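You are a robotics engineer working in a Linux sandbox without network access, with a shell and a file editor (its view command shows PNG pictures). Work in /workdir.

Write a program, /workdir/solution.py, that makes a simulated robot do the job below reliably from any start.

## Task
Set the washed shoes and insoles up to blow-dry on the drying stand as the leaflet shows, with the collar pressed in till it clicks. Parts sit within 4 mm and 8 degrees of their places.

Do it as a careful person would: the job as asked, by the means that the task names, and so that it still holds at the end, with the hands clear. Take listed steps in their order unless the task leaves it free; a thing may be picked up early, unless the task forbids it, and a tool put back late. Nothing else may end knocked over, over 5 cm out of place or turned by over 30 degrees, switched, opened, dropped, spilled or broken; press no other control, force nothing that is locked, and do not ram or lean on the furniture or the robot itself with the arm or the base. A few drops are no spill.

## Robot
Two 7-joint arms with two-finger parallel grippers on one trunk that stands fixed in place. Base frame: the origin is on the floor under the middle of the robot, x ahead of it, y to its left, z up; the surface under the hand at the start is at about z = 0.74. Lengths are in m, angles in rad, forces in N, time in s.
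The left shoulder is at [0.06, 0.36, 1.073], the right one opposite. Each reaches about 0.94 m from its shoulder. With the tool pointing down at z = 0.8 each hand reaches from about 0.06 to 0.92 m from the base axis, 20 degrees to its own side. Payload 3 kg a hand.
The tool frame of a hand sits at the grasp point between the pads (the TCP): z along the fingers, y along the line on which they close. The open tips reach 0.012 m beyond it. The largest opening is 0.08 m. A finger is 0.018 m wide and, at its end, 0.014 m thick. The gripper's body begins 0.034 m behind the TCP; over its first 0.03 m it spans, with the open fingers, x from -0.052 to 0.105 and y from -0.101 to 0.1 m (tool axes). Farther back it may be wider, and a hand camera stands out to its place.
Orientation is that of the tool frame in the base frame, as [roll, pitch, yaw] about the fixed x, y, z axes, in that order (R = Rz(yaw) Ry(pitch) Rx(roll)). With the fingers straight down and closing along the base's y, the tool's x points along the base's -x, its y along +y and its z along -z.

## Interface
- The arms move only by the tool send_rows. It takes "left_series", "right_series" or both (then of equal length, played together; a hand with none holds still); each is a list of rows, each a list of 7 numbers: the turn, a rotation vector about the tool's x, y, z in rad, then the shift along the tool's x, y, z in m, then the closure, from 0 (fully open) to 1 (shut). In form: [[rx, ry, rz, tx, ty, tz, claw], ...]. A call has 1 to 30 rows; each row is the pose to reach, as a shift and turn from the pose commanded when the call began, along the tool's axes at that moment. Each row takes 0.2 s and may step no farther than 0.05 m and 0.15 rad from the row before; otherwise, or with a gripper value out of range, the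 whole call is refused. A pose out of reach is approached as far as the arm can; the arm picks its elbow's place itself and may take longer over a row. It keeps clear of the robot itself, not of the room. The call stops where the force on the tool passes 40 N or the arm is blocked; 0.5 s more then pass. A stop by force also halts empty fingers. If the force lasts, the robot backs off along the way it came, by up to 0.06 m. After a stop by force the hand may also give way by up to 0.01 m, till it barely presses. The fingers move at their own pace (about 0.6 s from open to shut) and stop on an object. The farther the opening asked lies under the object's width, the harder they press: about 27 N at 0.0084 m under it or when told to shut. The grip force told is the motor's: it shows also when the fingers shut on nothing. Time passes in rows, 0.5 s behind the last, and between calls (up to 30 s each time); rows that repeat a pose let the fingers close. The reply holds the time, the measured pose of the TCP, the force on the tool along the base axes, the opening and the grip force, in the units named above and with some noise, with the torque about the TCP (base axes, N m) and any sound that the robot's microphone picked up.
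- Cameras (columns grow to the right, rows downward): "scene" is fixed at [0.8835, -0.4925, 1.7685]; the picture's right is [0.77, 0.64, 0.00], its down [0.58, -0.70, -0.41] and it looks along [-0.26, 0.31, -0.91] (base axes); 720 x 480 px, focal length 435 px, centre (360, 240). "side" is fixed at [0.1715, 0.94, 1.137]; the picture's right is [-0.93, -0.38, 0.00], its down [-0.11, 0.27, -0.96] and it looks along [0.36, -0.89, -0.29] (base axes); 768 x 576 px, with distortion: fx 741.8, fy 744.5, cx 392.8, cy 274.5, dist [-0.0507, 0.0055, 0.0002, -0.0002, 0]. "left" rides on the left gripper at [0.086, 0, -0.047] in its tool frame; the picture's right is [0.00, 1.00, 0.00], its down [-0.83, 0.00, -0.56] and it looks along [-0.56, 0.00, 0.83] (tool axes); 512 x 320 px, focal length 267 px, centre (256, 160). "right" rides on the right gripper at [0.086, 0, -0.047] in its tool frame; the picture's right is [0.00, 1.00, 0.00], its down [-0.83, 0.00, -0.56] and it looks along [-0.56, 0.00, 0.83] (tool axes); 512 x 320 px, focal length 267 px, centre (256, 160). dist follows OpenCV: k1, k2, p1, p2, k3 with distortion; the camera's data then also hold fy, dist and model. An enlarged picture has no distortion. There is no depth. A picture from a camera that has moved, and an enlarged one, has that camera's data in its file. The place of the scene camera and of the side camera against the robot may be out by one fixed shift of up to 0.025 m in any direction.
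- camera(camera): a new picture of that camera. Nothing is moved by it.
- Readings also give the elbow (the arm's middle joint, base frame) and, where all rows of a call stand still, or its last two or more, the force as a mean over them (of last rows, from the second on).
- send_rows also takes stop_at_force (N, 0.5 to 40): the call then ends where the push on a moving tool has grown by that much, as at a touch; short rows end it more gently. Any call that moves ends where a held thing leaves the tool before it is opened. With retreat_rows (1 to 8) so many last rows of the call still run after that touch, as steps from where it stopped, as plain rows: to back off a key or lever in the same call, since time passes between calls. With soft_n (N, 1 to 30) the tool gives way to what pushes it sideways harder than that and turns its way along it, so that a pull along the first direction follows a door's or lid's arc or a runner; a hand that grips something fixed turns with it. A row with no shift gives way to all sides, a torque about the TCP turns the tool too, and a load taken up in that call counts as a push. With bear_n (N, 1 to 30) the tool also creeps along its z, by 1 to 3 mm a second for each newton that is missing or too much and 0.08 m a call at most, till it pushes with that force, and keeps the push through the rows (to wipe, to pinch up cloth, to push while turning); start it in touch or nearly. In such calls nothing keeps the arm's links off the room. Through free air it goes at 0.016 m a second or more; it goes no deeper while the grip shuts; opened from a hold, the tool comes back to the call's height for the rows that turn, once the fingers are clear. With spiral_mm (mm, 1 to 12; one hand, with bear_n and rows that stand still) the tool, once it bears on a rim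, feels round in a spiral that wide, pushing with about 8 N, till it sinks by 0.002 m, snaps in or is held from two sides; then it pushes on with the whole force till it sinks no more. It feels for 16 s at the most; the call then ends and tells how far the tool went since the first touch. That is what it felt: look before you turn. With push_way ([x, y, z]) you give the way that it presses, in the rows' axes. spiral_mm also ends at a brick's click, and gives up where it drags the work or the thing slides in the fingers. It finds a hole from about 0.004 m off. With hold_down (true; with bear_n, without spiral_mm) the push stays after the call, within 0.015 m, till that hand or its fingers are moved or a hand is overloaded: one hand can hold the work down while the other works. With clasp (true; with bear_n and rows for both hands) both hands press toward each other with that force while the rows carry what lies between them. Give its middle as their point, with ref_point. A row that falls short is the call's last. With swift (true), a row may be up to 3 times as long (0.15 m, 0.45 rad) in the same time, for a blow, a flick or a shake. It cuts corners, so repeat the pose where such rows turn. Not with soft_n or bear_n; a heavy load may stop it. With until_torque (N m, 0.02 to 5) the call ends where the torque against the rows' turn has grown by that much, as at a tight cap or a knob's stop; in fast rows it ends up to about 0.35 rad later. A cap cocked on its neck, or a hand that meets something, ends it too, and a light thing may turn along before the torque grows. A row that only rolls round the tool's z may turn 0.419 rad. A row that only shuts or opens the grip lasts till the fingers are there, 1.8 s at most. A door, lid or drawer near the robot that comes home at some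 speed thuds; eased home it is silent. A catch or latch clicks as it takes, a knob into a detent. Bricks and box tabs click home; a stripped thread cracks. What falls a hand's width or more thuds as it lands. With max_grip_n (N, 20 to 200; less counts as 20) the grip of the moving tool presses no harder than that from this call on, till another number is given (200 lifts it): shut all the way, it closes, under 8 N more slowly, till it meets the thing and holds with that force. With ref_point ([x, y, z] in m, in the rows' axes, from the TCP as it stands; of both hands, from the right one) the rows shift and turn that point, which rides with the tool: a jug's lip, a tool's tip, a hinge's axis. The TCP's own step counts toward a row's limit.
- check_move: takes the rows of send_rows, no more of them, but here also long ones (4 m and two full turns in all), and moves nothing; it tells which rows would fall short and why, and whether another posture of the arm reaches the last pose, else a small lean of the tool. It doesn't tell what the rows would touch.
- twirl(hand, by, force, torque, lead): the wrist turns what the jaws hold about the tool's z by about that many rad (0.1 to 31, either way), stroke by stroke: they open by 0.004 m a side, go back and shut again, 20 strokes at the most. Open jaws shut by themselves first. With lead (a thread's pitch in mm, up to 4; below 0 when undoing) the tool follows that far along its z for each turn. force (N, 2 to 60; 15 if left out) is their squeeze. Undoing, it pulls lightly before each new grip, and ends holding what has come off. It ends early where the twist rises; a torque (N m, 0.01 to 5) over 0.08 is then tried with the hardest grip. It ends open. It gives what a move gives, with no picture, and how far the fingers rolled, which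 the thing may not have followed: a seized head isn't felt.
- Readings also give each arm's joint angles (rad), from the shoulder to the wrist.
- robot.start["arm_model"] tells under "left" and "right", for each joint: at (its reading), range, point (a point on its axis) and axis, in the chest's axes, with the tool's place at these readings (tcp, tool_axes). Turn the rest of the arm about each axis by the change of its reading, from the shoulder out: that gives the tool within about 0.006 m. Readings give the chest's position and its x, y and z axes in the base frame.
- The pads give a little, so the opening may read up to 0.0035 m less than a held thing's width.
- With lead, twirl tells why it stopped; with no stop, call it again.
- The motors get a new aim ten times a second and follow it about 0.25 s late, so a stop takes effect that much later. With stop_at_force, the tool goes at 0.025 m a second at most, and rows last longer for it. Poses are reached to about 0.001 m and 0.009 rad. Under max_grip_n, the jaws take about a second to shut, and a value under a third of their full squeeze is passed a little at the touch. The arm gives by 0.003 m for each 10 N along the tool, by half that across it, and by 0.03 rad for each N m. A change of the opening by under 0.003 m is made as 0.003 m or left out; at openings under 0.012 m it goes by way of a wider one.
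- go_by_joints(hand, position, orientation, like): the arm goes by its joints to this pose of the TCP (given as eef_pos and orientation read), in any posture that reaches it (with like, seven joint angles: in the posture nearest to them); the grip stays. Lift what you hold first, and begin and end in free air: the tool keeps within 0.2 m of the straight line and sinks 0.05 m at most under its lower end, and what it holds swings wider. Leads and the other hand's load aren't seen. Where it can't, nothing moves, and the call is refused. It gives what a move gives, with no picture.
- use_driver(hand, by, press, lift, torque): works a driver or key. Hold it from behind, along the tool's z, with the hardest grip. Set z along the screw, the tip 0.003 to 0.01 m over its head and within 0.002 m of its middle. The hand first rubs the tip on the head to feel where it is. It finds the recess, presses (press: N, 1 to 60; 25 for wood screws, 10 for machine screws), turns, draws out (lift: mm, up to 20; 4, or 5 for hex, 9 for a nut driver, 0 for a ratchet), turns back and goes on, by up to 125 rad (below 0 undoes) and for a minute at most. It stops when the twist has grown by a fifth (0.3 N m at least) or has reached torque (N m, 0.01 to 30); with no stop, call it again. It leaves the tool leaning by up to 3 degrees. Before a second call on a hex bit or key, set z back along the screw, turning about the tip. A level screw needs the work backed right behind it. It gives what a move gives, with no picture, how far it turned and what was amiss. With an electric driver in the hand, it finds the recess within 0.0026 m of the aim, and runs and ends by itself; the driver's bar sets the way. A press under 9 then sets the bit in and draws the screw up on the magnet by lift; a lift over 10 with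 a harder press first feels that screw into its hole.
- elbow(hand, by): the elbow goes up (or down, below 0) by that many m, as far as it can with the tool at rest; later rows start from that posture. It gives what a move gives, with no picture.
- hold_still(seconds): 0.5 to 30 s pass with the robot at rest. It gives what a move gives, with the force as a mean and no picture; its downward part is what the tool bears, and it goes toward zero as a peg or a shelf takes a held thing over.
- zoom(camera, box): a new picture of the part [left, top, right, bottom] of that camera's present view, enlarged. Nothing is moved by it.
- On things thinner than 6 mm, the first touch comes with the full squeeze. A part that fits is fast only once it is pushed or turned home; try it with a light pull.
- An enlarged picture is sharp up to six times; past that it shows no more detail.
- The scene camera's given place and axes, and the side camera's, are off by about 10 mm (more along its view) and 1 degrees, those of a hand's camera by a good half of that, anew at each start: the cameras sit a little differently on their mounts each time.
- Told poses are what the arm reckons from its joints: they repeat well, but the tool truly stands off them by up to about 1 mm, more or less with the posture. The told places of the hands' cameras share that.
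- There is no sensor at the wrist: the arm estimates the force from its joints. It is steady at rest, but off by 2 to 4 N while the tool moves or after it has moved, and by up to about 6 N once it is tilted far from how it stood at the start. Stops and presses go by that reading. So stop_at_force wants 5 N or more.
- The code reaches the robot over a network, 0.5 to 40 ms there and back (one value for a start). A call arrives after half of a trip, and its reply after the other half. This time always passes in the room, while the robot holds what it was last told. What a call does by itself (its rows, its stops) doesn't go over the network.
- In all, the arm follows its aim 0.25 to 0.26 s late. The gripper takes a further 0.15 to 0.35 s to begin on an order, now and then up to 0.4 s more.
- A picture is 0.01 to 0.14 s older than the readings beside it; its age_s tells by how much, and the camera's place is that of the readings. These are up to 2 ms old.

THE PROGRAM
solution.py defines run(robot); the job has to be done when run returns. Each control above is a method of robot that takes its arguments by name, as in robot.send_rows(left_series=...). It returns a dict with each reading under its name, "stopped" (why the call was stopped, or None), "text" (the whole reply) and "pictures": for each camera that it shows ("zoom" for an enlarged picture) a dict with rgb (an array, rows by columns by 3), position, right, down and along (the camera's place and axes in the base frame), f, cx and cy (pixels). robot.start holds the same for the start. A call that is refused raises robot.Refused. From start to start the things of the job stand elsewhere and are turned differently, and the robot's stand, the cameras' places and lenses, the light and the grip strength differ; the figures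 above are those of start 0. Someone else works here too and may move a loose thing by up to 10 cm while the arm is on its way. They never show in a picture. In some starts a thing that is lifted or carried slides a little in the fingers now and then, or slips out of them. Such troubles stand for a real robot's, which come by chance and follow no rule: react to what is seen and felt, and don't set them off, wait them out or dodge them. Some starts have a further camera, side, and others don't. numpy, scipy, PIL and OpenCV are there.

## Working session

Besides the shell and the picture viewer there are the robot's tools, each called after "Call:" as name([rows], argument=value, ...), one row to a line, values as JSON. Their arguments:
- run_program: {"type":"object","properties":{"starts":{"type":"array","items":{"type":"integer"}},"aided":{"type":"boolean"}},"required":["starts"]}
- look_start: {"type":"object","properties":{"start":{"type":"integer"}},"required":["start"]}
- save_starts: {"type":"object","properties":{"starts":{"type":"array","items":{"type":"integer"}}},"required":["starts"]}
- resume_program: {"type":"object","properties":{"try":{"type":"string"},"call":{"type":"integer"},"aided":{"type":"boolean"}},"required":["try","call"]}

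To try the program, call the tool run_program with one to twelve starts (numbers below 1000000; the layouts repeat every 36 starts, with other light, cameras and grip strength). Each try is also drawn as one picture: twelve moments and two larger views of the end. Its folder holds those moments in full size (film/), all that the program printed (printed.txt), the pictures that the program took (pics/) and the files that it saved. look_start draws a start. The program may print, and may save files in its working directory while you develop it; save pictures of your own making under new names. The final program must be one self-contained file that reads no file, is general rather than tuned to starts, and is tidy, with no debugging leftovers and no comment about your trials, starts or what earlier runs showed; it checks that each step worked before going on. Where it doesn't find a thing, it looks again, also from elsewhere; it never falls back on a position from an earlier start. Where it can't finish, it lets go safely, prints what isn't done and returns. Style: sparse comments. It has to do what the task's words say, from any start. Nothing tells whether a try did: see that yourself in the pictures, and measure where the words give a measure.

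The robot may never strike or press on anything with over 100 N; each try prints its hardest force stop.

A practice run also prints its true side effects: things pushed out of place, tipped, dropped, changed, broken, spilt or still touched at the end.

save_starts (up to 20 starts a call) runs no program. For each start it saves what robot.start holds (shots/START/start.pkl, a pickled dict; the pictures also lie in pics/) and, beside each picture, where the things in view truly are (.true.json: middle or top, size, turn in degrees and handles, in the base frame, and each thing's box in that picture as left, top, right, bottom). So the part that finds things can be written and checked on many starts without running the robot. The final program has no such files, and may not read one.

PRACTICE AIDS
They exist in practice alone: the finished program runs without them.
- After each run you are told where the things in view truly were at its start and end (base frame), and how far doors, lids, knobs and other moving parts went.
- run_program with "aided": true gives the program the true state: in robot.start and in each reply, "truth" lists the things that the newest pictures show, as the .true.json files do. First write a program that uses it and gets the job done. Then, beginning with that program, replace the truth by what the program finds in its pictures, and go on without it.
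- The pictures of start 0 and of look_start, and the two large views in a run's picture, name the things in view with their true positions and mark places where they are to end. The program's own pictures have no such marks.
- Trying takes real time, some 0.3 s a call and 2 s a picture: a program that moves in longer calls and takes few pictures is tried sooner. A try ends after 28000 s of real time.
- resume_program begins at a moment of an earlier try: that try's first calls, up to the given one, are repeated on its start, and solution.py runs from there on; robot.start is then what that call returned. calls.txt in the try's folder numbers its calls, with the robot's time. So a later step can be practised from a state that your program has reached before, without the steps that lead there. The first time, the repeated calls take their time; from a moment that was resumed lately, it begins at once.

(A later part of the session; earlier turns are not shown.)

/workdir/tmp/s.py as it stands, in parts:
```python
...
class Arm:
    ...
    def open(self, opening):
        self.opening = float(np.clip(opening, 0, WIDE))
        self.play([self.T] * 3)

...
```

View /workdir/runs/104_start388/film.png

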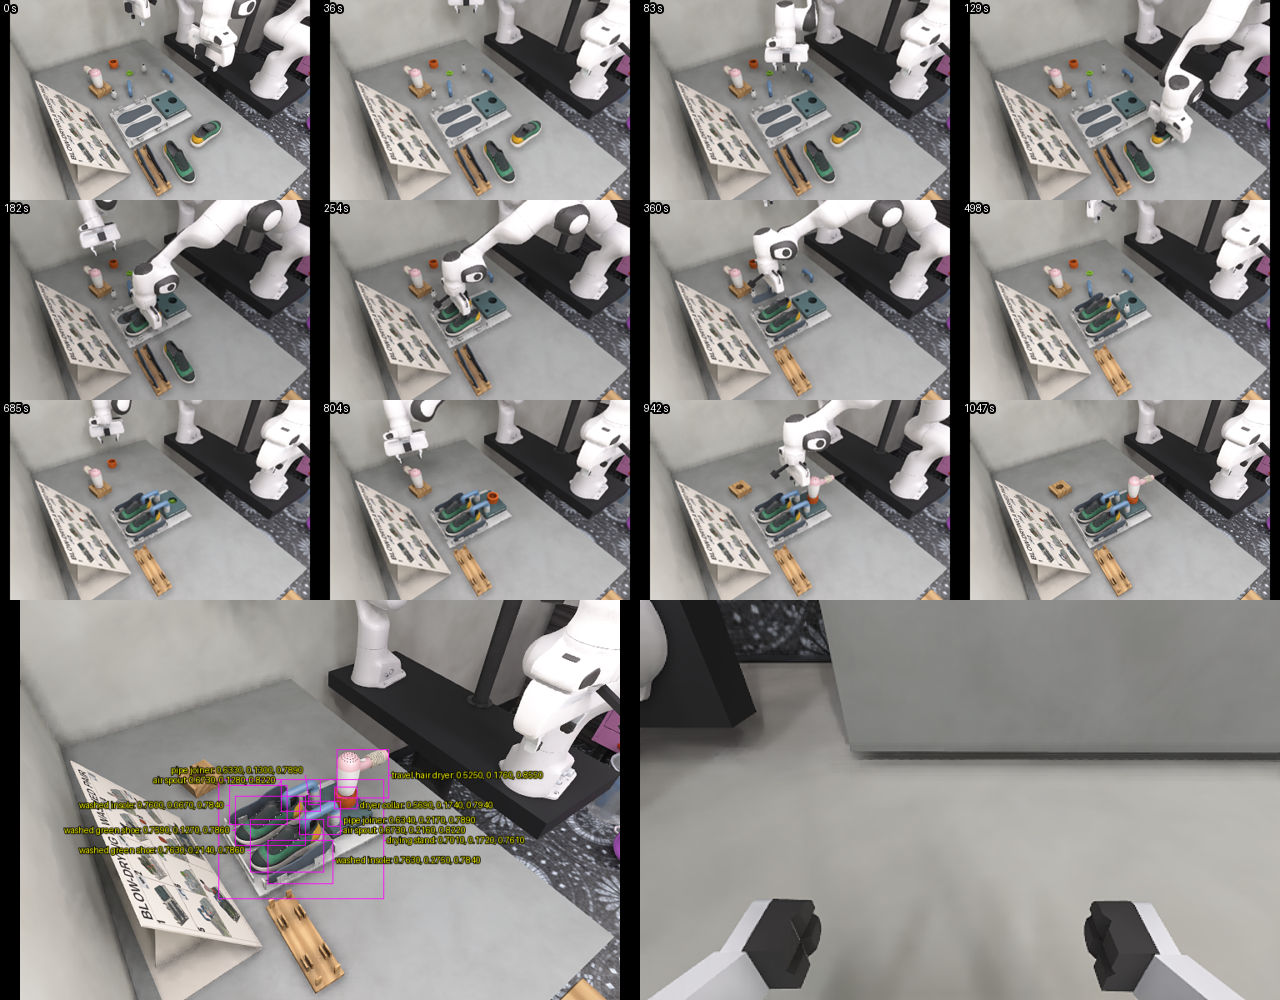

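Call:
run_program(starts=[389,390,391,392,393,394,395,396,397,398,399,400])

```text
start 389: the program ran to its end; ended at 904 s after 618 calls; force stops 0; side effects: none; picture: runs/105_start389/film.png
truly, at the start (base frame, m): drying stand middle [0.571, 0.066, 0.761], turned 177.0 degrees; washed green shoe middle [0.505, 0.423, 0.774], turned 141.0 degrees; washed insole middle [0.764, 0.306, 0.782], turned -90.0 degrees; pipe joiner middle [0.539, -0.334, 0.771], turned 58.0 degrees; air spout middle [0.764, -0.152, 0.768], turned -171.0 degrees; washed green shoe middle [0.664, 0.362, 0.774], turned -80.0 degrees; washed insole middle [0.804, 0.306, 0.782], turned -90.0 degrees; pipe joiner middle [0.627, -0.123, 0.771], turned 74.0 degrees; air spout middle [0.454, -0.149, 0.768], turned 8.0 degrees; scent cartridge middle [0.601, -0.189, 0.751], turned 156.0 degrees; travel hair dryer middle [0.823, -0.343, 0.761], turned 57.0 degrees; dryer collar middle [0.667, -0.369, 0.76], turned -106.0 degrees; wooden insole holder middle [0.786, 0.306, 0.76], turned -90.0 degrees; leaflet middle [0.938, 0.084, 0.873], turned -89.0 degrees; wooden dryer holder middle [0.788, -0.24, 0.758], turned -90.0 degrees
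truly, at the end (base frame, m): drying stand middle [0.571, 0.066, 0.761], turned 177.0 degrees; washed green shoe middle [0.626, 0.02, 0.786], turned 176.0 degrees; washed insole middle [0.627, -0.041, 0.784], turned 177.0 degrees; pipe joiner middle [0.501, 0.026, 0.789], turned 64.0 degrees; air spout middle [0.54, 0.024, 0.822], turned 177.0 degrees; washed green shoe middle [0.633, 0.107, 0.786], turned 177.0 degrees; washed insole middle [0.638, 0.166, 0.784], turned 177.0 degrees; pipe joiner middle [0.506, 0.113, 0.789], turned 92.0 degrees; air spout middle [0.545, 0.112, 0.822], turned 178.0 degrees; scent cartridge middle [0.439, 0.073, 0.769], turned 177.0 degrees; travel hair dryer middle [0.395, 0.076, 0.855], turned 178.0 degrees; dryer collar middle [0.439, 0.073, 0.794], turned -79.0 degrees
All parts are in place.

start 390: the program ran to its end; ended at 1113 s after 741 calls; force stops 0; side effects: none; picture: runs/105_start390/film.png
truly, at the start (base frame, m): drying stand middle [0.662, -0.09, 0.761], turned -93.0 degrees; washed green shoe middle [0.386, 0.124, 0.774], turned -154.0 degrees; washed insole middle [0.729, 0.241, 0.782], turned -85.0 degrees; pipe joiner middle [0.928, -0.293, 0.771], turned -167.0 degrees; air spout middle [0.505, -0.511, 0.768], turned 129.0 degrees; washed green shoe middle [0.637, 0.218, 0.774], turned -85.0 degrees; washed insole middle [0.769, 0.244, 0.782], turned -85.0 degrees; pipe joiner middle [0.442, -0.246, 0.771], turned -148.0 degrees; air spout middle [0.412, -0.145, 0.768], turned -1.0 degrees; scent cartridge middle [0.586, -0.357, 0.751], turned 10.0 degrees; travel hair dryer middle [0.717, -0.382, 0.817], turned -89.0 degrees; dryer collar middle [0.507, -0.344, 0.76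], turned -177.0 degrees; wooden dryer holder middle [0.717, -0.337, 0.758], turned -89.0 degrees; wooden insole holder middle [0.751, 0.243, 0.76], turned -85.0 degrees
truly, at the end (base frame, m): drying stand middle [0.662, -0.09, 0.761], turned -93.0 degrees; washed green shoe middle [0.708, -0.032, 0.786], turned -93.0 degrees; washed insole middle [0.561, -0.027, 0.784], turned -93.0 degrees; pipe joiner middle [0.615, -0.156, 0.789], turned 168.0 degrees; air spout middle [0.706, -0.12, 0.822], turned -94.0 degrees; washed green shoe middle [0.622, -0.029, 0.786], turned -92.0 degrees; washed insole middle [0.765, -0.035, 0.784], turned -93.0 degrees; pipe joiner middle [0.703, -0.16, 0.789], turned -149.0 degrees; air spout middle [0.617, -0.116, 0.822], turned -93.0 degrees; scent cartridge middle [0.656, -0.223, 0.769], turned 87.0 degrees; travel hair dryer middle [0.653, -0.267, 0.855], turned -94.0 degrees; dryer collar middle [0.656, -0.222, 0.794], turned -156.0 degrees; wooden dryer holder middle [0.708, -0.34, 0.758], turned -88.0 degrees
All parts are in place.

start 391: the program ran to its end; ended at 883 s after 679 calls; force stops 0; side effects: none; picture: runs/105_start391/film.png
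truly, at the start (base frame, m): drying stand middle [0.651, 0.057, 0.761], turned -97.0 degrees; washed green shoe middle [0.383, 0.369, 0.774], turned 133.0 degrees; washed insole middle [0.722, 0.382, 0.782], turned -88.0 degrees; pipe joiner middle [0.515, -0.23, 0.771], turned -33.0 degrees; air spout middle [0.609, -0.25, 0.768], turned 85.0 degrees; washed green shoe middle [0.576, 0.351, 0.774], turned -94.0 degrees; washed insole middle [0.762, 0.383, 0.782], turned -88.0 degrees; pipe joiner middle [0.517, -0.447, 0.771], turned 68.0 degrees; air spout middle [0.411, -0.18, 0.768], turned -73.0 degrees; scent cartridge middle [0.389, -0.064, 0.751], turned -52.0 degrees; travel hair dryer middle [0.721, -0.332, 0.761], turned 72.0 degrees; dryer collar middle [0.478, -0.327, 0.76], turned -155.0 degrees; wooden insole holder middle [0.743, 0.383, 0.76], turned -88.0 degrees; wooden dryer holder middle [0.738, -0.19, 0.758], turned -90.0 degrees
truly, at the end (base frame, m): drying stand middle [0.651, 0.058, 0.761], turned -97.0 degrees; washed green shoe middle [0.614, 0.121, 0.786], turned -97.0 degrees; washed insole middle [0.555, 0.131, 0.784], turned -97.0 degrees; pipe joiner middle [0.687, -0.015, 0.789], turned -21.0 degrees; air spout middle [0.605, 0.035, 0.822], turned -98.0 degrees; washed green shoe middle [0.703, 0.111, 0.786], turned -97.0 degrees; washed insole middle [0.761, 0.105, 0.784], turned -97.0 degrees; pipe joiner middle [0.599, -0.004, 0.789], turned 117.0 degrees; air spout middle [0.691, 0.024, 0.822], turned -97.0 degrees; scent cartridge middle [0.635, -0.074, 0.769], turned -97.0 degrees; travel hair dryer middle [0.629, -0.118, 0.855], turned -97.0 degrees; dryer collar middle [0.635, -0.074, 0.794], turned -139.0 degrees
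All parts are in place.

start 392: the program ran to its end; ended at 830 s after 643 calls; force stops 0; side effects: none; picture: runs/105_start392/film.png
truly, at the start (base frame, m): drying stand middle [0.619, 0.052, 0.761], turned -86.0 degrees; washed green shoe middle [0.446, 0.335, 0.774], turned -7.0 degrees; washed insole middle [0.718, 0.354, 0.782], turned -88.0 degrees; pipe joiner middle [0.412, -0.001, 0.771], turned 165.0 degrees; air spout middle [0.635, -0.204, 0.768], turned -78.0 degrees; washed green shoe middle [0.632, 0.404, 0.774], turned -106.0 degrees; washed insole middle [0.758, 0.355, 0.782], turned -88.0 degrees; pipe joiner middle [0.517, -0.18, 0.771], turned 51.0 degrees; air spout middle [0.36, -0.282, 0.768], turned 29.0 degrees; scent cartridge middle [0.487, -0.292, 0.751], turned -52.0 degrees; travel hair dryer middle [0.826, -0.262, 0.762], turned -134.0 degrees; dryer collar middle [0.573, -0.312, 0.76], turned -133.0 degrees; wooden dryer holder middle [0.738, -0.19, 0.758], turned -90.0 degrees; wooden insole holder middle [0.739, 0.354, 0.76], turned -88.0 degrees
truly, at the end (base frame, m): drying stand middle [0.619, 0.052, 0.761], turned -86.0 degrees; washed green shoe middle [0.66, 0.113, 0.786], turned -85.0 degrees; washed insole middle [0.719, 0.119, 0.784], turned -86.0 degrees; pipe joiner middle [0.58, -0.018, 0.789], turned 154.0 degrees; air spout middle [0.666, 0.027, 0.822], turned -88.0 degrees; washed green shoe middle [0.572, 0.109, 0.786], turned -86.0 degrees; washed insole middle [0.512, 0.103, 0.784], turned -86.0 degrees; pipe joiner middle [0.668, -0.012, 0.789], turned 62.0 degrees; air spout middle [0.578, 0.021, 0.822], turned -87.0 degrees; scent cartridge middle [0.629, -0.08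, 0.769], turned -86.0 degrees; travel hair dryer middle [0.631, -0.124, 0.855], turned -86.0 degrees; dryer collar middle [0.628, -0.08, 0.794], turned -107.0 degrees
All parts are in place.

start 393: the program ran to its end; ended at 944 s after 696 calls; force stops 0; side effects: none; picture: runs/105_start393/film.png
truly, at the start (base frame, m): drying stand middle [0.634, 0.011, 0.761], turned -97.0 degrees; washed green shoe middle [0.337, 0.288, 0.774], turned 60.0 degrees; washed insole middle [0.687, 0.315, 0.782], turned -88.0 degrees; pipe joiner middle [0.602, -0.353, 0.771], turned -27.0 degrees; air spout middle [0.579, -0.254, 0.768], turned 127.0 degrees; washed green shoe middle [0.552, 0.332, 0.774], turned 72.0 degrees; washed insole middle [0.727, 0.316, 0.782], turned -88.0 degrees; pipe joiner middle [0.439, -0.216, 0.771], turned -176.0 degrees; air spout middle [0.615, -0.447, 0.768], turned -93.0 degrees; scent cartridge middle [0.399, -0.141, 0.751], turned 59.0 degrees; travel hair dryer middle [0.792, -0.409, 0.761], turned 67.0 degrees; dryer collar middle [0.491, -0.424, 0.76], turned -63.0 degrees; wooden insole holder middle [0.709, 0.315, 0.76], turned -88.0 degrees; wooden dryer holder middle [0.738, -0.24, 0.758], turned -90.0 degrees; leaflet middle [0.909, 0.053, 0.873], turned -95.0 degrees
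truly, at the end (base frame, m): drying stand middle [0.634, 0.011, 0.761], turned -97.0 degrees; washed green shoe middle [0.599, 0.075, 0.786], turned -96.0 degrees; washed insole middle [0.539, 0.084, 0.784], turned -97.0 degrees; pipe joiner middle [0.67, -0.061, 0.789], turned -1.0 degrees; air spout middle [0.589, -0.012, 0.822], turned -98.0 degrees; washed green shoe middle [0.685, 0.065, 0.786], turned -97.0 degrees; washed insole middle [0.745, 0.06, 0.784], turned -97.0 degrees; pipe joiner middle [0.583, -0.05, 0.789], turned -169.0 degrees; air spout middle [0.675, -0.022, 0.822], turned -96.0 degrees; scent cartridge middle [0.619, -0.121, 0.769], turned 83.0 degrees; travel hair dryer middle [0.613, -0.163, 0.855], turned -98.0 degrees; dryer collar middle [0.619, -0.12, 0.794], turned -34.0 degrees
All parts are in place.

start 394: the program ran to its end; ended at 885 s after 709 calls; force stops 0; side effects: none; picture: runs/105_start394/film.png
truly, at the start (base frame, m): drying stand middle [0.721, 0.106, 0.761], turned -93.0 degrees; washed green shoe middle [0.474, 0.34, 0.774], turned 50.0 degrees; washed insole middle [0.899, 0.422, 0.782], turned -87.0 degrees; pipe joiner middle [0.458, -0.098, 0.771], turned 98.0 degrees; air spout middle [0.648, -0.162, 0.768], turned -112.0 degrees; washed green shoe middle [0.749, 0.428, 0.774], turned -61.0 degrees; washed insole middle [0.939, 0.424, 0.782], turned -87.0 degrees; pipe joiner middle [0.557, -0.064, 0.771], turned -135.0 degrees; air spout middle [0.741, -0.169, 0.768], turned -117.0 degrees; scent cartridge middle [0.436, -0.23, 0.751], turned 1.0 degrees; travel hair dryer middle [0.845, -0.235, 0.817], turned -95.0 degrees; dryer collar middle [0.72, -0.279, 0.76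], turned 90.0 degrees; wooden dryer holder middle [0.848, -0.19, 0.758], turned -95.0 degrees
truly, at the end (base frame, m): drying stand middle [0.721, 0.106, 0.761], turned -93.0 degrees; washed green shoe middle [0.68, 0.168, 0.786], turned -93.0 degrees; washed insole middle [0.828, 0.162, 0.784], turned -93.0 degrees; pipe joiner middle [0.761, 0.037, 0.789], turned 132.0 degrees; air spout middle [0.764, 0.076, 0.822], turned -93.0 degrees; washed green shoe middle [0.769, 0.164, 0.786], turned -93.0 degrees; washed insole middle [0.62, 0.17, 0.784], turned -93.0 degrees; pipe joiner middle [0.674, 0.041, 0.789], turned -127.0 degrees; air spout middle [0.676, 0.081, 0.822], turned -93.0 degrees; scent cartridge middle [0.715, -0.026, 0.769], turned 87.0 degrees; travel hair dryer middle [0.712, -0.071, 0.855], turned -93.0 degrees; dryer collar middle [0.714, -0.026, 0.794], turned 117.0 degrees
All parts are in place.

start 395: the program ran to its end; ended at 1093 s after 739 calls; force stops 0; side effects: none; picture: runs/105_start395/film.png
truly, at the start (base frame, m): drying stand middle [0.717, -0.037, 0.761], turned -90.0 degrees; washed green shoe middle [0.45, 0.243, 0.774], turned 116.0 degrees; washed insole middle [0.776, 0.276, 0.782], turned -86.0 degrees; pipe joiner middle [0.467, 0.009, 0.771], turned -171.0 degrees; air spout middle [0.633, -0.296, 0.768], turned 127.0 degrees; washed green shoe middle [0.652, 0.301, 0.774], turned -82.0 degrees; washed insole middle [0.816, 0.279, 0.782], turned -86.0 degrees; pipe joiner middle [0.508, -0.243, 0.771], turned 110.0 degrees; air spout middle [0.416, -0.254, 0.768], turned 86.0 degrees; scent cartridge middle [0.519, -0.501, 0.751], turned 180.0 degrees; travel hair dryer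 middle [0.809, -0.435, 0.761], turned 93.0 degrees; dryer collar middle [0.621, -0.475, 0.76], turned -163.0 degrees; wooden insole holder middle [0.798, 0.278, 0.76], turned -86.0 degrees; wooden dryer holder middle [0.788, -0.29, 0.758], turned -90.0 degrees
truly, at the end (base frame, m): drying stand middle [0.718, -0.037, 0.761], turned -90.0 degrees; washed green shoe middle [0.674, 0.023, 0.786], turned -89.0 degrees; washed insole middle [0.614, 0.022, 0.784], turned -90.0 degrees; pipe joiner middle [0.674, -0.105, 0.789], turned -159.0 degrees; air spout middle [0.762, -0.065, 0.822], turned -91.0 degrees; washed green shoe middle [0.761, 0.022, 0.786], turned -90.0 degrees; washed insole middle [0.818, 0.022, 0.784], turned -90.0 degrees; pipe joiner middle [0.761, -0.104, 0.789], turned 110.0 degrees; air spout middle [0.675, -0.065, 0.822], turned -92.0 degrees; scent cartridge middle [0.717, -0.17, 0.769], turned -90.0 degrees; travel hair dryer middle [0.718, -0.214, 0.855], turned -90.0 degrees; dryer collar middle [0.718, -0.169, 0.794], turned -120.0 degrees
All parts are in place.

start 396: the program ran to its end; ended at 1030 s after 690 calls; force stops 0; side effects: none; picture: runs/105_start396/film.png
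truly, at the start (base frame, m): drying stand middle [0.454, 0.006, 0.761], turned 167.0 degrees; washed green shoe middle [0.485, 0.389, 0.774], turned 102.0 degrees; washed insole middle [0.673, 0.359, 0.782], turned -83.0 degrees; pipe joiner middle [0.561, -0.199, 0.771], turned 19.0 degrees; air spout middle [0.573, -0.433, 0.768], turned -80.0 degrees; washed green shoe middle [0.514, 0.221, 0.774], turned 5.0 degrees; washed insole middle [0.712, 0.363, 0.782], turned -83.0 degrees; pipe joiner middle [0.362, -0.224, 0.771], turned -17.0 degrees; air spout middle [0.717, -0.106, 0.768], turned -76.0 degrees; scent cartridge middle [0.513, -0.264, 0.751], turned -13.0 degrees; travel hair dryer middle [0.813, -0.38, 0.761], turned 40.0 degrees; dryer collar middle [0.733, -0.447, 0.76], turned 90.0 degrees; wooden insole holder middle [0.694, 0.361, 0.76], turned -83.0 degrees; wooden dryer holder middle [0.738, -0.24, 0.758], turned -90.0 degrees
truly, at the end (base frame, m): drying stand middle [0.455, 0.008, 0.761], turned 168.0 degrees; washed green shoe middle [0.503, -0.049, 0.786], turned 166.0 degrees; washed insole middle [0.492, -0.107, 0.784], turned 168.0 degrees; pipe joiner middle [0.398, 0.065, 0.789], turned 72.0 degrees; air spout middle [0.418, -0.029, 0.822], turned 169.0 degrees; washed green shoe middle [0.523, 0.037, 0.786], turned 168.0 degrees; washed insole middle [0.537, 0.095, 0.784], turned 168.0 degrees; pipe joiner middle [0.379, -0.021, 0.789], turned 44.0 degrees; air spout middle [0.436, 0.057, 0.822], turned 168.0 degrees; scent cartridge middle [0.326, 0.036, 0.769], turned 168.0 degrees; travel hair dryer middle [0.283, 0.047, 0.855], turned 167.0 degrees; dryer collar middle [0.326, 0.036, 0.794], turned 123.0 degrees
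All parts are in place.

start 397: the program ran to its end; ended at 915 s after 639 calls; force stops 0; side effects: none; picture: runs/105_start397/film.png
truly, at the start (base frame, m): drying stand middle [0.676, -0.044, 0.761], turned -94.0 degrees; washed green shoe middle [0.443, 0.276, 0.774], turned 86.0 degrees; washed insole middle [0.764, 0.294, 0.782], turned -93.0 degrees; pipe joiner middle [0.627, -0.291, 0.771], turned 7.0 degrees; air spout middle [0.588, -0.534, 0.768], turned -28.0 degrees; washed green shoe middle [0.639, 0.277, 0.774], turned -63.0 degrees; washed insole middle [0.804, 0.291, 0.782], turned -93.0 degrees; pipe joiner middle [0.45, -0.31, 0.771], turned 118.0 degrees; air spout middle [0.467, -0.065, 0.768], turned 178.0 degrees; scent cartridge middle [0.538, -0.296, 0.751], turned 53.0 degrees; travel hair dryer middle [0.765, -0.454, 0.761], turned 96.0 degrees; dryer collar middle [0.591, -0.429, 0.76], turned -85.0 degrees; wooden dryer holder middle [0.738, -0.29, 0.758], turned -90.0 degrees; wooden insole holder middle [0.785, 0.293, 0.76], turned -93.0 degrees
truly, at the end (base frame, m): drying stand middle [0.676, -0.044, 0.761], turned -94.0 degrees; washed green shoe middle [0.636, 0.019, 0.786], turned -95.0 degrees; washed insole middle [0.577, 0.023, 0.784], turned -94.0 degrees; pipe joiner middle [0.628, -0.108, 0.789], turned 20.0 degrees; air spout middle [0.63, -0.069, 0.822], turned -93.0 degrees; washed green shoe middle [0.724, 0.014, 0.786], turned -93.0 degrees; washed insole middle [0.78, 0.011, 0.784], turned -94.0 degrees; pipe joiner middle [0.716, -0.114, 0.789], turned 142.0 degrees; air spout middle [0.719, -0.074, 0.822], turned -93.0 degrees; scent cartridge middle [0.668, -0.176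, 0.769], turned 86.0 degrees; travel hair dryer middle [0.665, -0.22, 0.855], turned -94.0 degrees; dryer collar middle [0.668, -0.175, 0.794], turned -46.0 degrees
All parts are in place.

start 398: the program ran to its end; ended at 874 s after 597 calls; force stops 0; side effects: none; picture: runs/105_start398/film.png
truly, at the start (base frame, m): drying stand middle [0.727, -0.035, 0.761], turned -91.0 degrees; washed green shoe middle [0.507, 0.276, 0.774], turned -135.0 degrees; washed insole middle [0.816, 0.253, 0.782], turned -89.0 degrees; pipe joiner middle [0.454, -0.32, 0.771], turned -40.0 degrees; air spout middle [0.638, -0.35, 0.768], turned 144.0 degrees; washed green shoe middle [0.697, 0.286, 0.774], turned -69.0 degrees; washed insole middle [0.856, 0.254, 0.782], turned -89.0 degrees; pipe joiner middle [0.542, 0.038, 0.771], turned 123.0 degrees; air spout middle [0.887, -0.465, 0.768], turned 172.0 degrees; scent cartridge middle [0.638, -0.456, 0.751], turned -72.0 degrees; travel hair dryer middle [0.847, -0.333, 0.817], turned -82.0 degrees; dryer collar middle [0.516, -0.164, 0.76], turned -56.0 degrees
truly, at the end (base frame, m): drying stand middle [0.727, -0.035, 0.761], turned -91.0 degrees; washed green shoe middle [0.684, 0.025, 0.786], turned -91.0 degrees; washed insole middle [0.828, 0.023, 0.784], turned -91.0 degrees; pipe joiner middle [0.683, -0.101, 0.789], turned -12.0 degrees; air spout middle [0.77, -0.063, 0.822], turned -89.0 degrees; washed green shoe middle [0.773, 0.023, 0.786], turned -91.0 degrees; washed insole middle [0.624, 0.025, 0.784], turned -91.0 degrees; pipe joiner middle [0.771, -0.102, 0.789], turned 99.0 degrees; air spout middle [0.684, -0.062, 0.822], turned -91.0 degrees; scent cartridge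 middle [0.726, -0.167, 0.769], turned 89.0 degrees; travel hair dryer middle [0.725, -0.211, 0.855], turned -91.0 degrees; dryer collar middle [0.726, -0.167, 0.794], turned -56.0 degrees
All parts are in place.

start 399: the program ran to its end; ended at 1280 s after 900 calls; force stops 0; side effects: none; picture: runs/105_start399/film.png
truly, at the start (base frame, m): drying stand middle [0.628, 0.055, 0.761], turned -89.0 degrees; washed green shoe middle [0.454, 0.346, 0.774], turned -42.0 degrees; washed insole middle [0.716, 0.365, 0.782], turned -90.0 degrees; pipe joiner middle [0.576, -0.216, 0.771], turned -150.0 degrees; air spout middle [0.387, -0.192, 0.768], turned 3.0 degrees; washed green shoe middle [0.624, 0.352, 0.774], turned -85.0 degrees; washed insole middle [0.756, 0.365, 0.782], turned -90.0 degrees; pipe joiner middle [0.499, -0.254, 0.771], turned 63.0 degrees; air spout middle [0.664, -0.268, 0.768], turned 93.0 degrees; scent cartridge middle [0.364, -0.265, 0.751], turned -36.0 degrees; travel hair dryer middle [0.762, -0.275, 0.817], turned -116.0 degrees; dryer collar middle [0.427, 0.084, 0.76], turned 47.0 degrees; wooden dryer holder middle [0.782, -0.235, 0.758], turned -116.0 degrees; wooden insole holder middle [0.738, 0.365, 0.76], turned -90.0 degrees
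truly, at the end (base frame, m): drying stand middle [0.628, 0.055, 0.761], turned -89.0 degrees; washed green shoe middle [0.669, 0.117, 0.786], turned -90.0 degrees; washed insole middle [0.523, 0.114, 0.784], turned -89.0 degrees; pipe joiner middle [0.674, -0.011, 0.789], turned -123.0 degrees; air spout middle [0.673, 0.028, 0.822], turned -88.0 degrees; washed green shoe middle [0.583, 0.114, 0.786], turned -88.0 degrees; washed insole middle [0.731, 0.118, 0.784], turned -89.0 degrees; pipe joiner middle [0.586, -0.013, 0.789], turned 82.0 degrees; air spout middle [0.586, 0.026, 0.822], turned -90.0 degrees; scent cartridge middle [0.632, -0.077, 0.769], turned -89.0 degrees; travel hair dryer middle [0.633, -0.122, 0.855], turned -88.0 degrees; dryer collar middle [0.631, -0.077, 0.794], turned 121.0 degrees
All parts are in place.

start 400: the program ran to its end; ended at 982 s after 695 calls; force stops 0; side effects: none; picture: runs/105_start400/film.png
truly, at the start (base frame, m): drying stand middle [0.749, -0.039, 0.761], turned -81.0 degrees; washed green shoe middle [0.601, 0.28, 0.774], turned 116.0 degrees; washed insole middle [0.822, 0.296, 0.782], turned -91.0 degrees; pipe joiner middle [0.551, -0.071, 0.771], turned -138.0 degrees; air spout middle [0.654, -0.336, 0.768], turned -71.0 degrees; washed green shoe middle [0.75, 0.288, 0.774], turned -84.0 degrees; washed insole middle [0.862, 0.295, 0.782], turned -91.0 degrees; pipe joiner middle [0.55, -0.387, 0.771], turned 38.0 degrees; air spout middle [0.736, -0.327, 0.768], turned -112.0 degrees; scent cartridge middle [0.436, -0.193, 0.751], turned 66.0 degrees; travel hair dryer middle [0.903, -0.373, 0.761], turned 73.0 degrees; dryer collar middle [0.755, -0.499,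 0.76], turned -135.0 degrees; wooden dryer holder middle [0.838, -0.29, 0.758], turned -90.0 degrees
truly, at the end (base frame, m): drying stand middle [0.749, -0.039, 0.761], turned -81.0 degrees; washed green shoe middle [0.698, 0.013, 0.786], turned -81.0 degrees; washed insole middle [0.839, 0.036, 0.784], turned -81.0 degrees; pipe joiner middle [0.803, -0.098, 0.789], turned -159.0 degrees; air spout middle [0.797, -0.059, 0.822], turned -82.0 degrees; washed green shoe middle [0.783, 0.027, 0.786], turned -81.0 degrees; washed insole middle [0.637, 0.004, 0.784], turned -81.0 degrees; pipe joiner middle [0.717, -0.112, 0.789], turned 65.0 degrees; air spout middle [0.711, -0.073, 0.822], turned -82.0 degrees; scent cartridge middle [0.77, -0.17, 0.769], turned 99.0 degrees; travel hair dryer middle [0.776, -0.213, 0.855], turned -82.0 degrees; dryer collar middle [0.77, -0.169, 0.794], turned -92.0 degrees
All parts are in place.
```

```bash
cd /workdir && cat > tmp/d105.txt <<'E'
389 571 66 177|626 20 176,633 107 177|627 -41 177,638 166 177|501 26,506 113|540 24 177,545 112 178|439 73|395 76 178
390 662 -90 -93|708 -32 -93,622 -29 -92|561 -27 -93,765 -35 -93|615 -156,703 -160|706 -120 -94,617 -116 -93|656 -222|653 -267 -94
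391 651 58 -97|614 121 -97,703 111 -97|555 131 -97,761 105 -97|687 -15,599 -4|605 35 -98,691 24 -97|635 -74|629 -118 -97
392 619 52 -86|660 113 -85,572 109 -86|719 119 -86,512 103 -86|580 -18,668 -12|666 27 -88,578 21 -87|628 -80|631 -124 -86
393 634 11 -97|599 75 -96,685 65 -97|539 84 -97,745 60 -97|670 -61,583 -50|589 -12 -98,675 -22 -96|619 -120|613 -163 -98
394 721 106 -93|680 168 -93,769 164 -93|828 162 -93,620 170 -93|761 37,674 41|764 76 -93,676 81 -93|714 -26|712 -71 -93
395 718 -37 -90|674 23 -89,761 22 -90|614 22 -90,818 22 -90|674 -105,761 -104|762 -65 -91,675 -65 -92|718 -169|718 -214 -90
396 455 8 168|503 -49 166,523 37 168|492 -107 168,537 95 168|398 65,379 -21|418 -29 169,436 57 168|326 36|283 47 167
397 676 -44 -94|636 19 -95,724 14 -93|577 23 -94,780 11 -94|628 -108,716 -114|630 -69 -93,719 -74 -93|668 -175|665 -220 -94
398 727 -35 -91|684 25 -91,773 23 -91|828 23 -91,624 25 -91|683 -101,771 -102|770 -63 -89,684 -62 -91|726 -167|725 -211 -91
399 628 55 -89|669 117 -90,583 114 -88|523 114 -89,731 118 -89|674 -11,586 -13|673 28 -88,586 26 -90|631 -77|633 -122 -88
400 749 -39 -81|698 13 -81,783 27 -81|839 36 -81,637 4 -81|803 -98,717 -112|797 -59 -82,711 -73 -82|770 -169|776 -213 -82
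E
python3 tmp/meas.py tmp/d105.txt; cmp solution.py bak/final_src24.py && cmp solution.py runs/105_start400/solution.py && echo "final file unchanged"; cat runs/10[45]_start*/printed.txt | sort | uniq -c; for r in runs/10[45]_start*; do echo -n "$(basename $r) "; grep -ci "thud\|left the tool\|slip" $r/calls.txt; done | tr '\n' ';'; echo; head -3 runs/105_start399/calls.txt | cut -c1-200; grep -n "#" solution.py | head -20
```

```text
389 sho 2.8/-1 sho 0.3/0 ins 2.0/0 ins 1.7/0 joi 0.4 joi 0.8 spo 0.8/0 spo 0.7/1 col 0.2 dry 0.7/1
390 sho 0.7/0 sho 1.5/1 ins 2.4/0 ins 2.1/0 joi 0.1 joi 0.2 spo 1.3/-1 spo 0.2/0 col 0.1 dry 1.6/-1
391 sho 1.9/0 sho 1.7/0 ins 1.8/0 ins 1.2/0 joi 0.5 joi 0.3 spo 1.2/-1 spo 1.0/0 col 1.0 dry 1.5/0
392 sho 2.2/1 sho 1.0/0 ins 1.9/0 ins 2.3/0 joi 0.9 joi 1.0 spo 1.2/-2 spo 1.0/-1 col 0.3 dry 0.4/0
393 sho 2.0/1 sho 0.8/0 ins 1.4/0 ins 2.5/0 joi 0.6 joi 1.6 spo 1.9/-1 spo 0.5/1 col 0.1 dry 1.3/-1
394 sho 0.3/0 sho 1.0/0 ins 2.0/0 ins 2.5/0 joi 1.3 joi 0.8 spo 0.6/0 spo 0.8/0 col 0.2 dry 1.3/0
395 sho 0.0/1 sho 1.4/0 ins 2.1/0 ins 2.7/0 joi 0.0 joi 1.4 spo 0.0/-1 spo 1.0/-2 col 0.0 dry 1.0/0
396 sho 1.8/-2 sho 1.3/0 ins 2.1/0 ins 1.4/0 joi 0.4 joi 0.5 spo 0.3/1 spo 1.0/0 col 0.0 dry 1.7/-1
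397 sho 0.5/-1 sho 0.9/1 ins 0.7/0 ins 2.2/0 joi 1.2 joi 0.6 spo 0.5/1 spo 1.0/1 col 0.8 dry 0.4/0
398 sho 0.6/0 sho 2.2/0 ins 2.4/0 ins 1.6/0 joi 1.7 joi 1.5 spo 0.8/2 spo 1.4/0 col 0.2 dry 0.5/0
399 sho 1.9/-1 sho 0.4/1 ins 1.6/0 ins 2.0/0 joi 1.1 joi 1.1 spo 0.4/1 spo 1.4/-1 col 0.0 dry 1.4/1
400 sho 2.0/0 sho 0.3/0 ins 1.7/0 ins 1.3/0 joi 1.1 joi 1.3 spo 0.6/-1 spo 1.2/-1 col 0.3 dry 1.1/-1
final file unchanged
     24 All parts are in place.
104_start369 0;104_start378 0;104_start379 0;104_start380 0;104_start381 0;104_start382 0;104_start383 0;104_start384 0;104_start385 0;104_start386 0;104_start387 0;104_start388 0;105_start389 0;105_start390 0;105_start391 0;105_start392 0;105_start393 0;105_start394 0;105_start395 0;105_start396 0;105_start397 0;105_start398 0;105_start399 0;105_start400 0;
1 1.2 s send_rows
2 2.3 s send_rows
3 3.4 s send_rows
43:# ---------------------------------------------------------------- poses
107:# ---------------------------------------------------------------- shapes
305:# ---------------------------------------------------------------- arms
517:# ---------------------------------------------------------------- seeing
698:# ---------------------------------------------------------------- the things and how to hold them
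838:# Grasps for a shoe under a spout; the camera has the better view from the heel's side.
872:# ---------------------------------------------------------------- finding things
874:# Per colour letter: log red/green, log blue/green and log brightness against the grey table, then their spreads.
1105:# ---------------------------------------------------------------- planning
1444:# ---------------------------------------------------------------- knowing where things are
1731:# ---------------------------------------------------------------- the job
```

View /workdir/runs/105_start390/film.png

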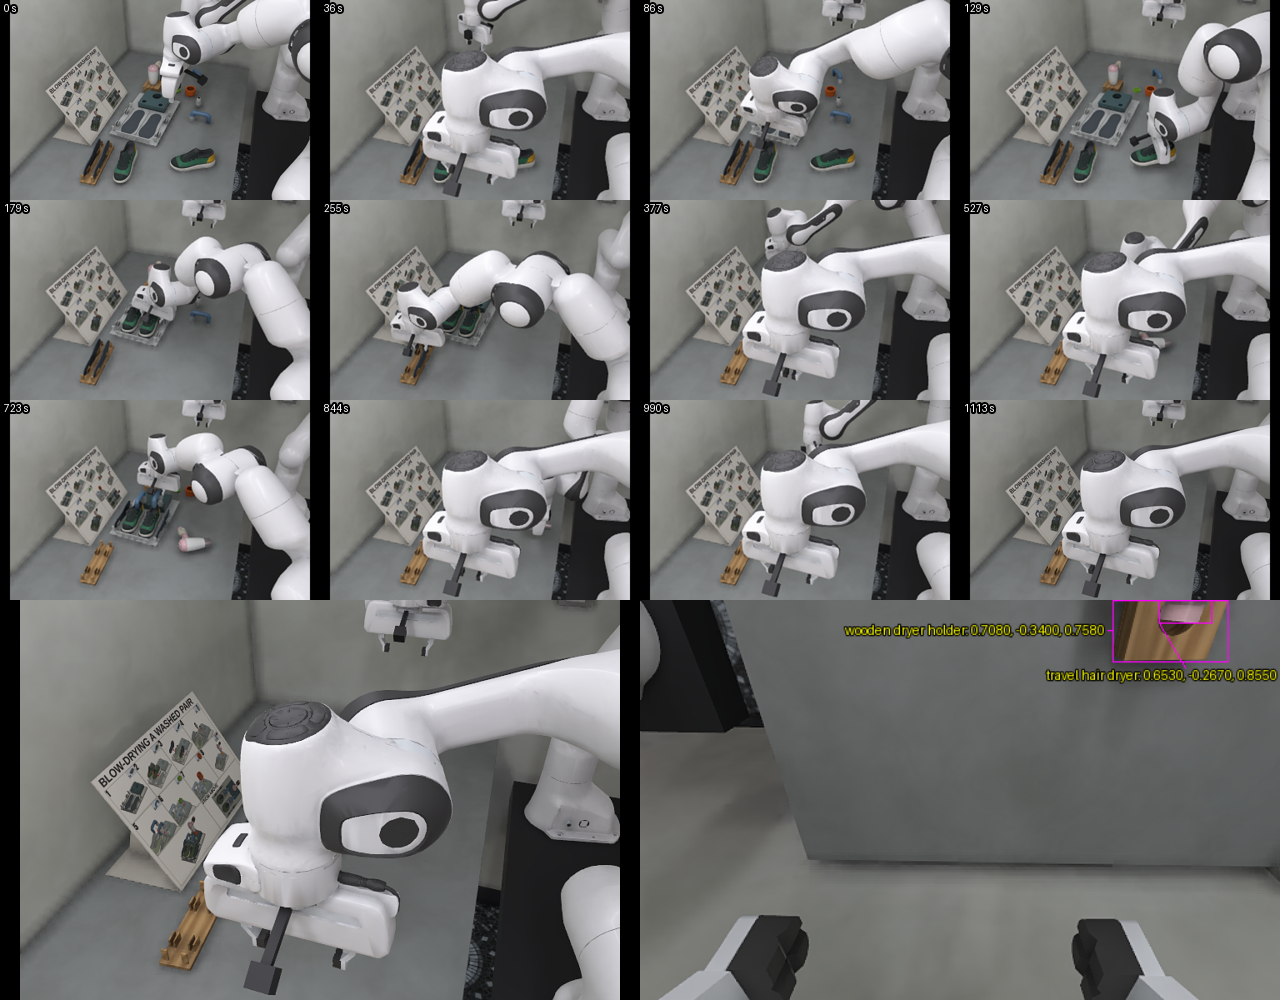

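View /workdir/runs/105_start399/film.png

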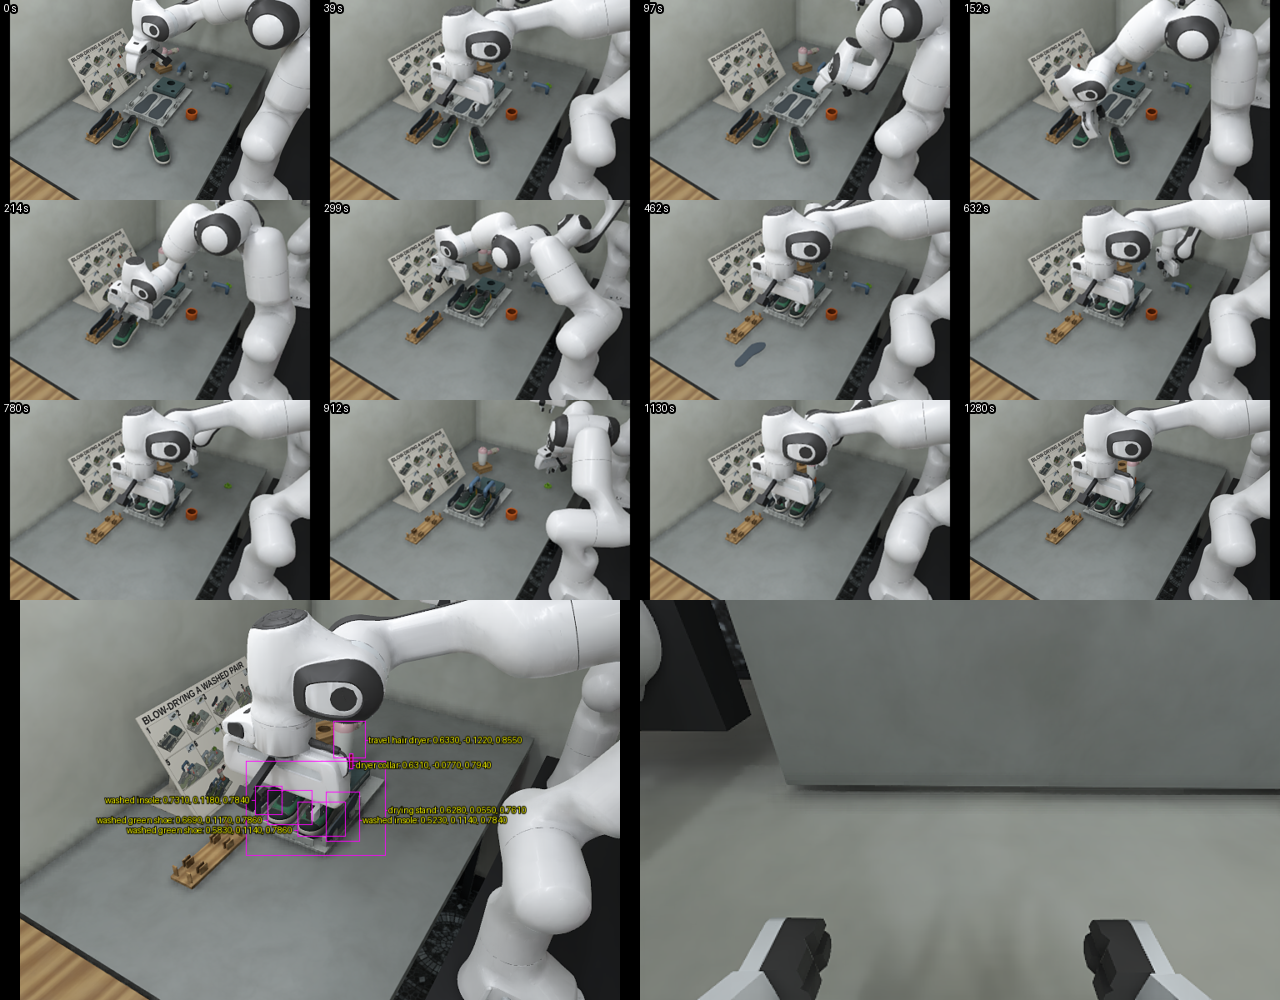

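```bash
cd /workdir && cat tmp/m.py; ls runs/105_start390/pics | head -8; ls runs/105_start390/pics | wc -l; awk '$2>370 && $2<560 && ($4=="camera"||$4=="zoom"){printf "%s@%s ", $1,$2}' runs/105_start390/calls.txt; echo; sed -n 772,805p src/g_job.py; python3 - <<'E'
from PIL import Image, ImageDraw
import glob
runs=sorted(glob.glob('/workdir/runs/10[45]_start*'))
for k in range(4):
    m=Image.new('RGB',(1920,1350))
    for i,r in enumerate(runs[6*k:6*k+6]):
        im=Image.open(r+'/film.png').crop((0,0,1280,600)).resize((960,450),Image.LANCZOS)
        ImageDraw.Draw(im).text((60,2),r[-3:],fill='yellow')
        m.paste(im,((i%2)*960,(i//2)*450))
    m.save(f'/workdir/tmp/films{k}.png')
E
```

```text
import sys,glob,cv2,numpy as np,os
run=sys.argv[1]; a,b=int(sys.argv[2]),int(sys.argv[3]); step=int(sys.argv[4]) if len(sys.argv)>4 else 1
fs=[f for f in sorted(glob.glob(f'/workdir/runs/{run}/pics/*.png'),key=lambda f:int(os.path.basename(f).split('_')[0])) if a<=int(os.path.basename(f).split('_')[0])<=b][::step][:20]
ims=[]
for f in fs:
    im=cv2.convertScaleAbs(cv2.resize(cv2.imread(f),(384,240)),alpha=1.3); cv2.putText(im,os.path.basename(f)[:-4],(5,20),0,0.6,(0,0,255),2); ims.append(im)
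while len(ims)%4: ims.append(0*ims[0])
cv2.imwrite('/workdir/tmp/h1.png',np.vstack([np.hstack(ims[k:k+4]) for k in range(0,len(ims),4)]))
000_left.json
000_left.png
000_right.json
000_right.png
000_scene.json
000_scene.png
000_side.json
000_side.png
360
245@378.0 247@379.5 254@387.9 259@395.9 263@403.6 281@440.6 286@450.8 294@466.2 295@466.3 307@491.3 311@496.7 315@501.6 319@512.1 322@516.4 324@518.6 327@527.1 330@531.1 333@535.1 336@544.1 338@545.2 345@553.5 
    def idle(self, thing):
        """Whether this is a part that is neither seated nor in the rack."""
        seated = any(self.sitter(seat, NEAR) is thing for seat in SEATS)
        return bool(thing.kind.candidates) and not (seated or thing.on_edge or self.trapped(thing))

    def loose(self, thing):
        return self.idle(thing) and not (thing.kind is DRYER and thing.T[2, 2] > 0.9)

    def move_aside(self, thing):
        """Lays the thing down on a free spot some way off, as it lies if it is loose; False if there is no way."""
        kind, room = thing.kind, self.room(thing)
        levels = [shift(*-apply(T, thing.mesh.centre)[:2], -thing.mesh.lowest(T)) @ T
                  for T in ([thing.T] if self.loose(thing) else kind.rests)]
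        poses = np.array([shift(*spot) @ spin @ level for spot in self.free_spots(thing, room) for spin in SPINS
                          for level in levels if length(spot - thing.middle[:2]) > 110])
        for _ in range(5 if len(poses) else 0):
            cost, carries = self.plan(thing, Stop(kind, poses, abs(poses[:, 1, 3]) / 30))
            log('ASIDE', kind.name, thing.middle.round(), round(cost, 1), len(carries))
            if cost > 90:
                break
            if self.carry(thing, *carries[0]) and len(carries) == 1:
                return True
        return False

    def make_room(self, thing, goal):
        """Moves aside the thing, a loose part next to it or one that is in the arm's way; False if none can be."""
        cloud = apply(thing.T, thing.mesh.cloud[::5])
        gaps = {t: cdist(cloud, apply(t.T, t.mesh.cloud[::5])).min() for t in self.things if self.idle(t)}
        for other in sorted(gaps, key=gaps.get):
            if gaps[other] < 45 and self.loose(other) or self.plan(thing, goal, other)[1]:
                if self.move_aside(other):
                    return True
        return False
```

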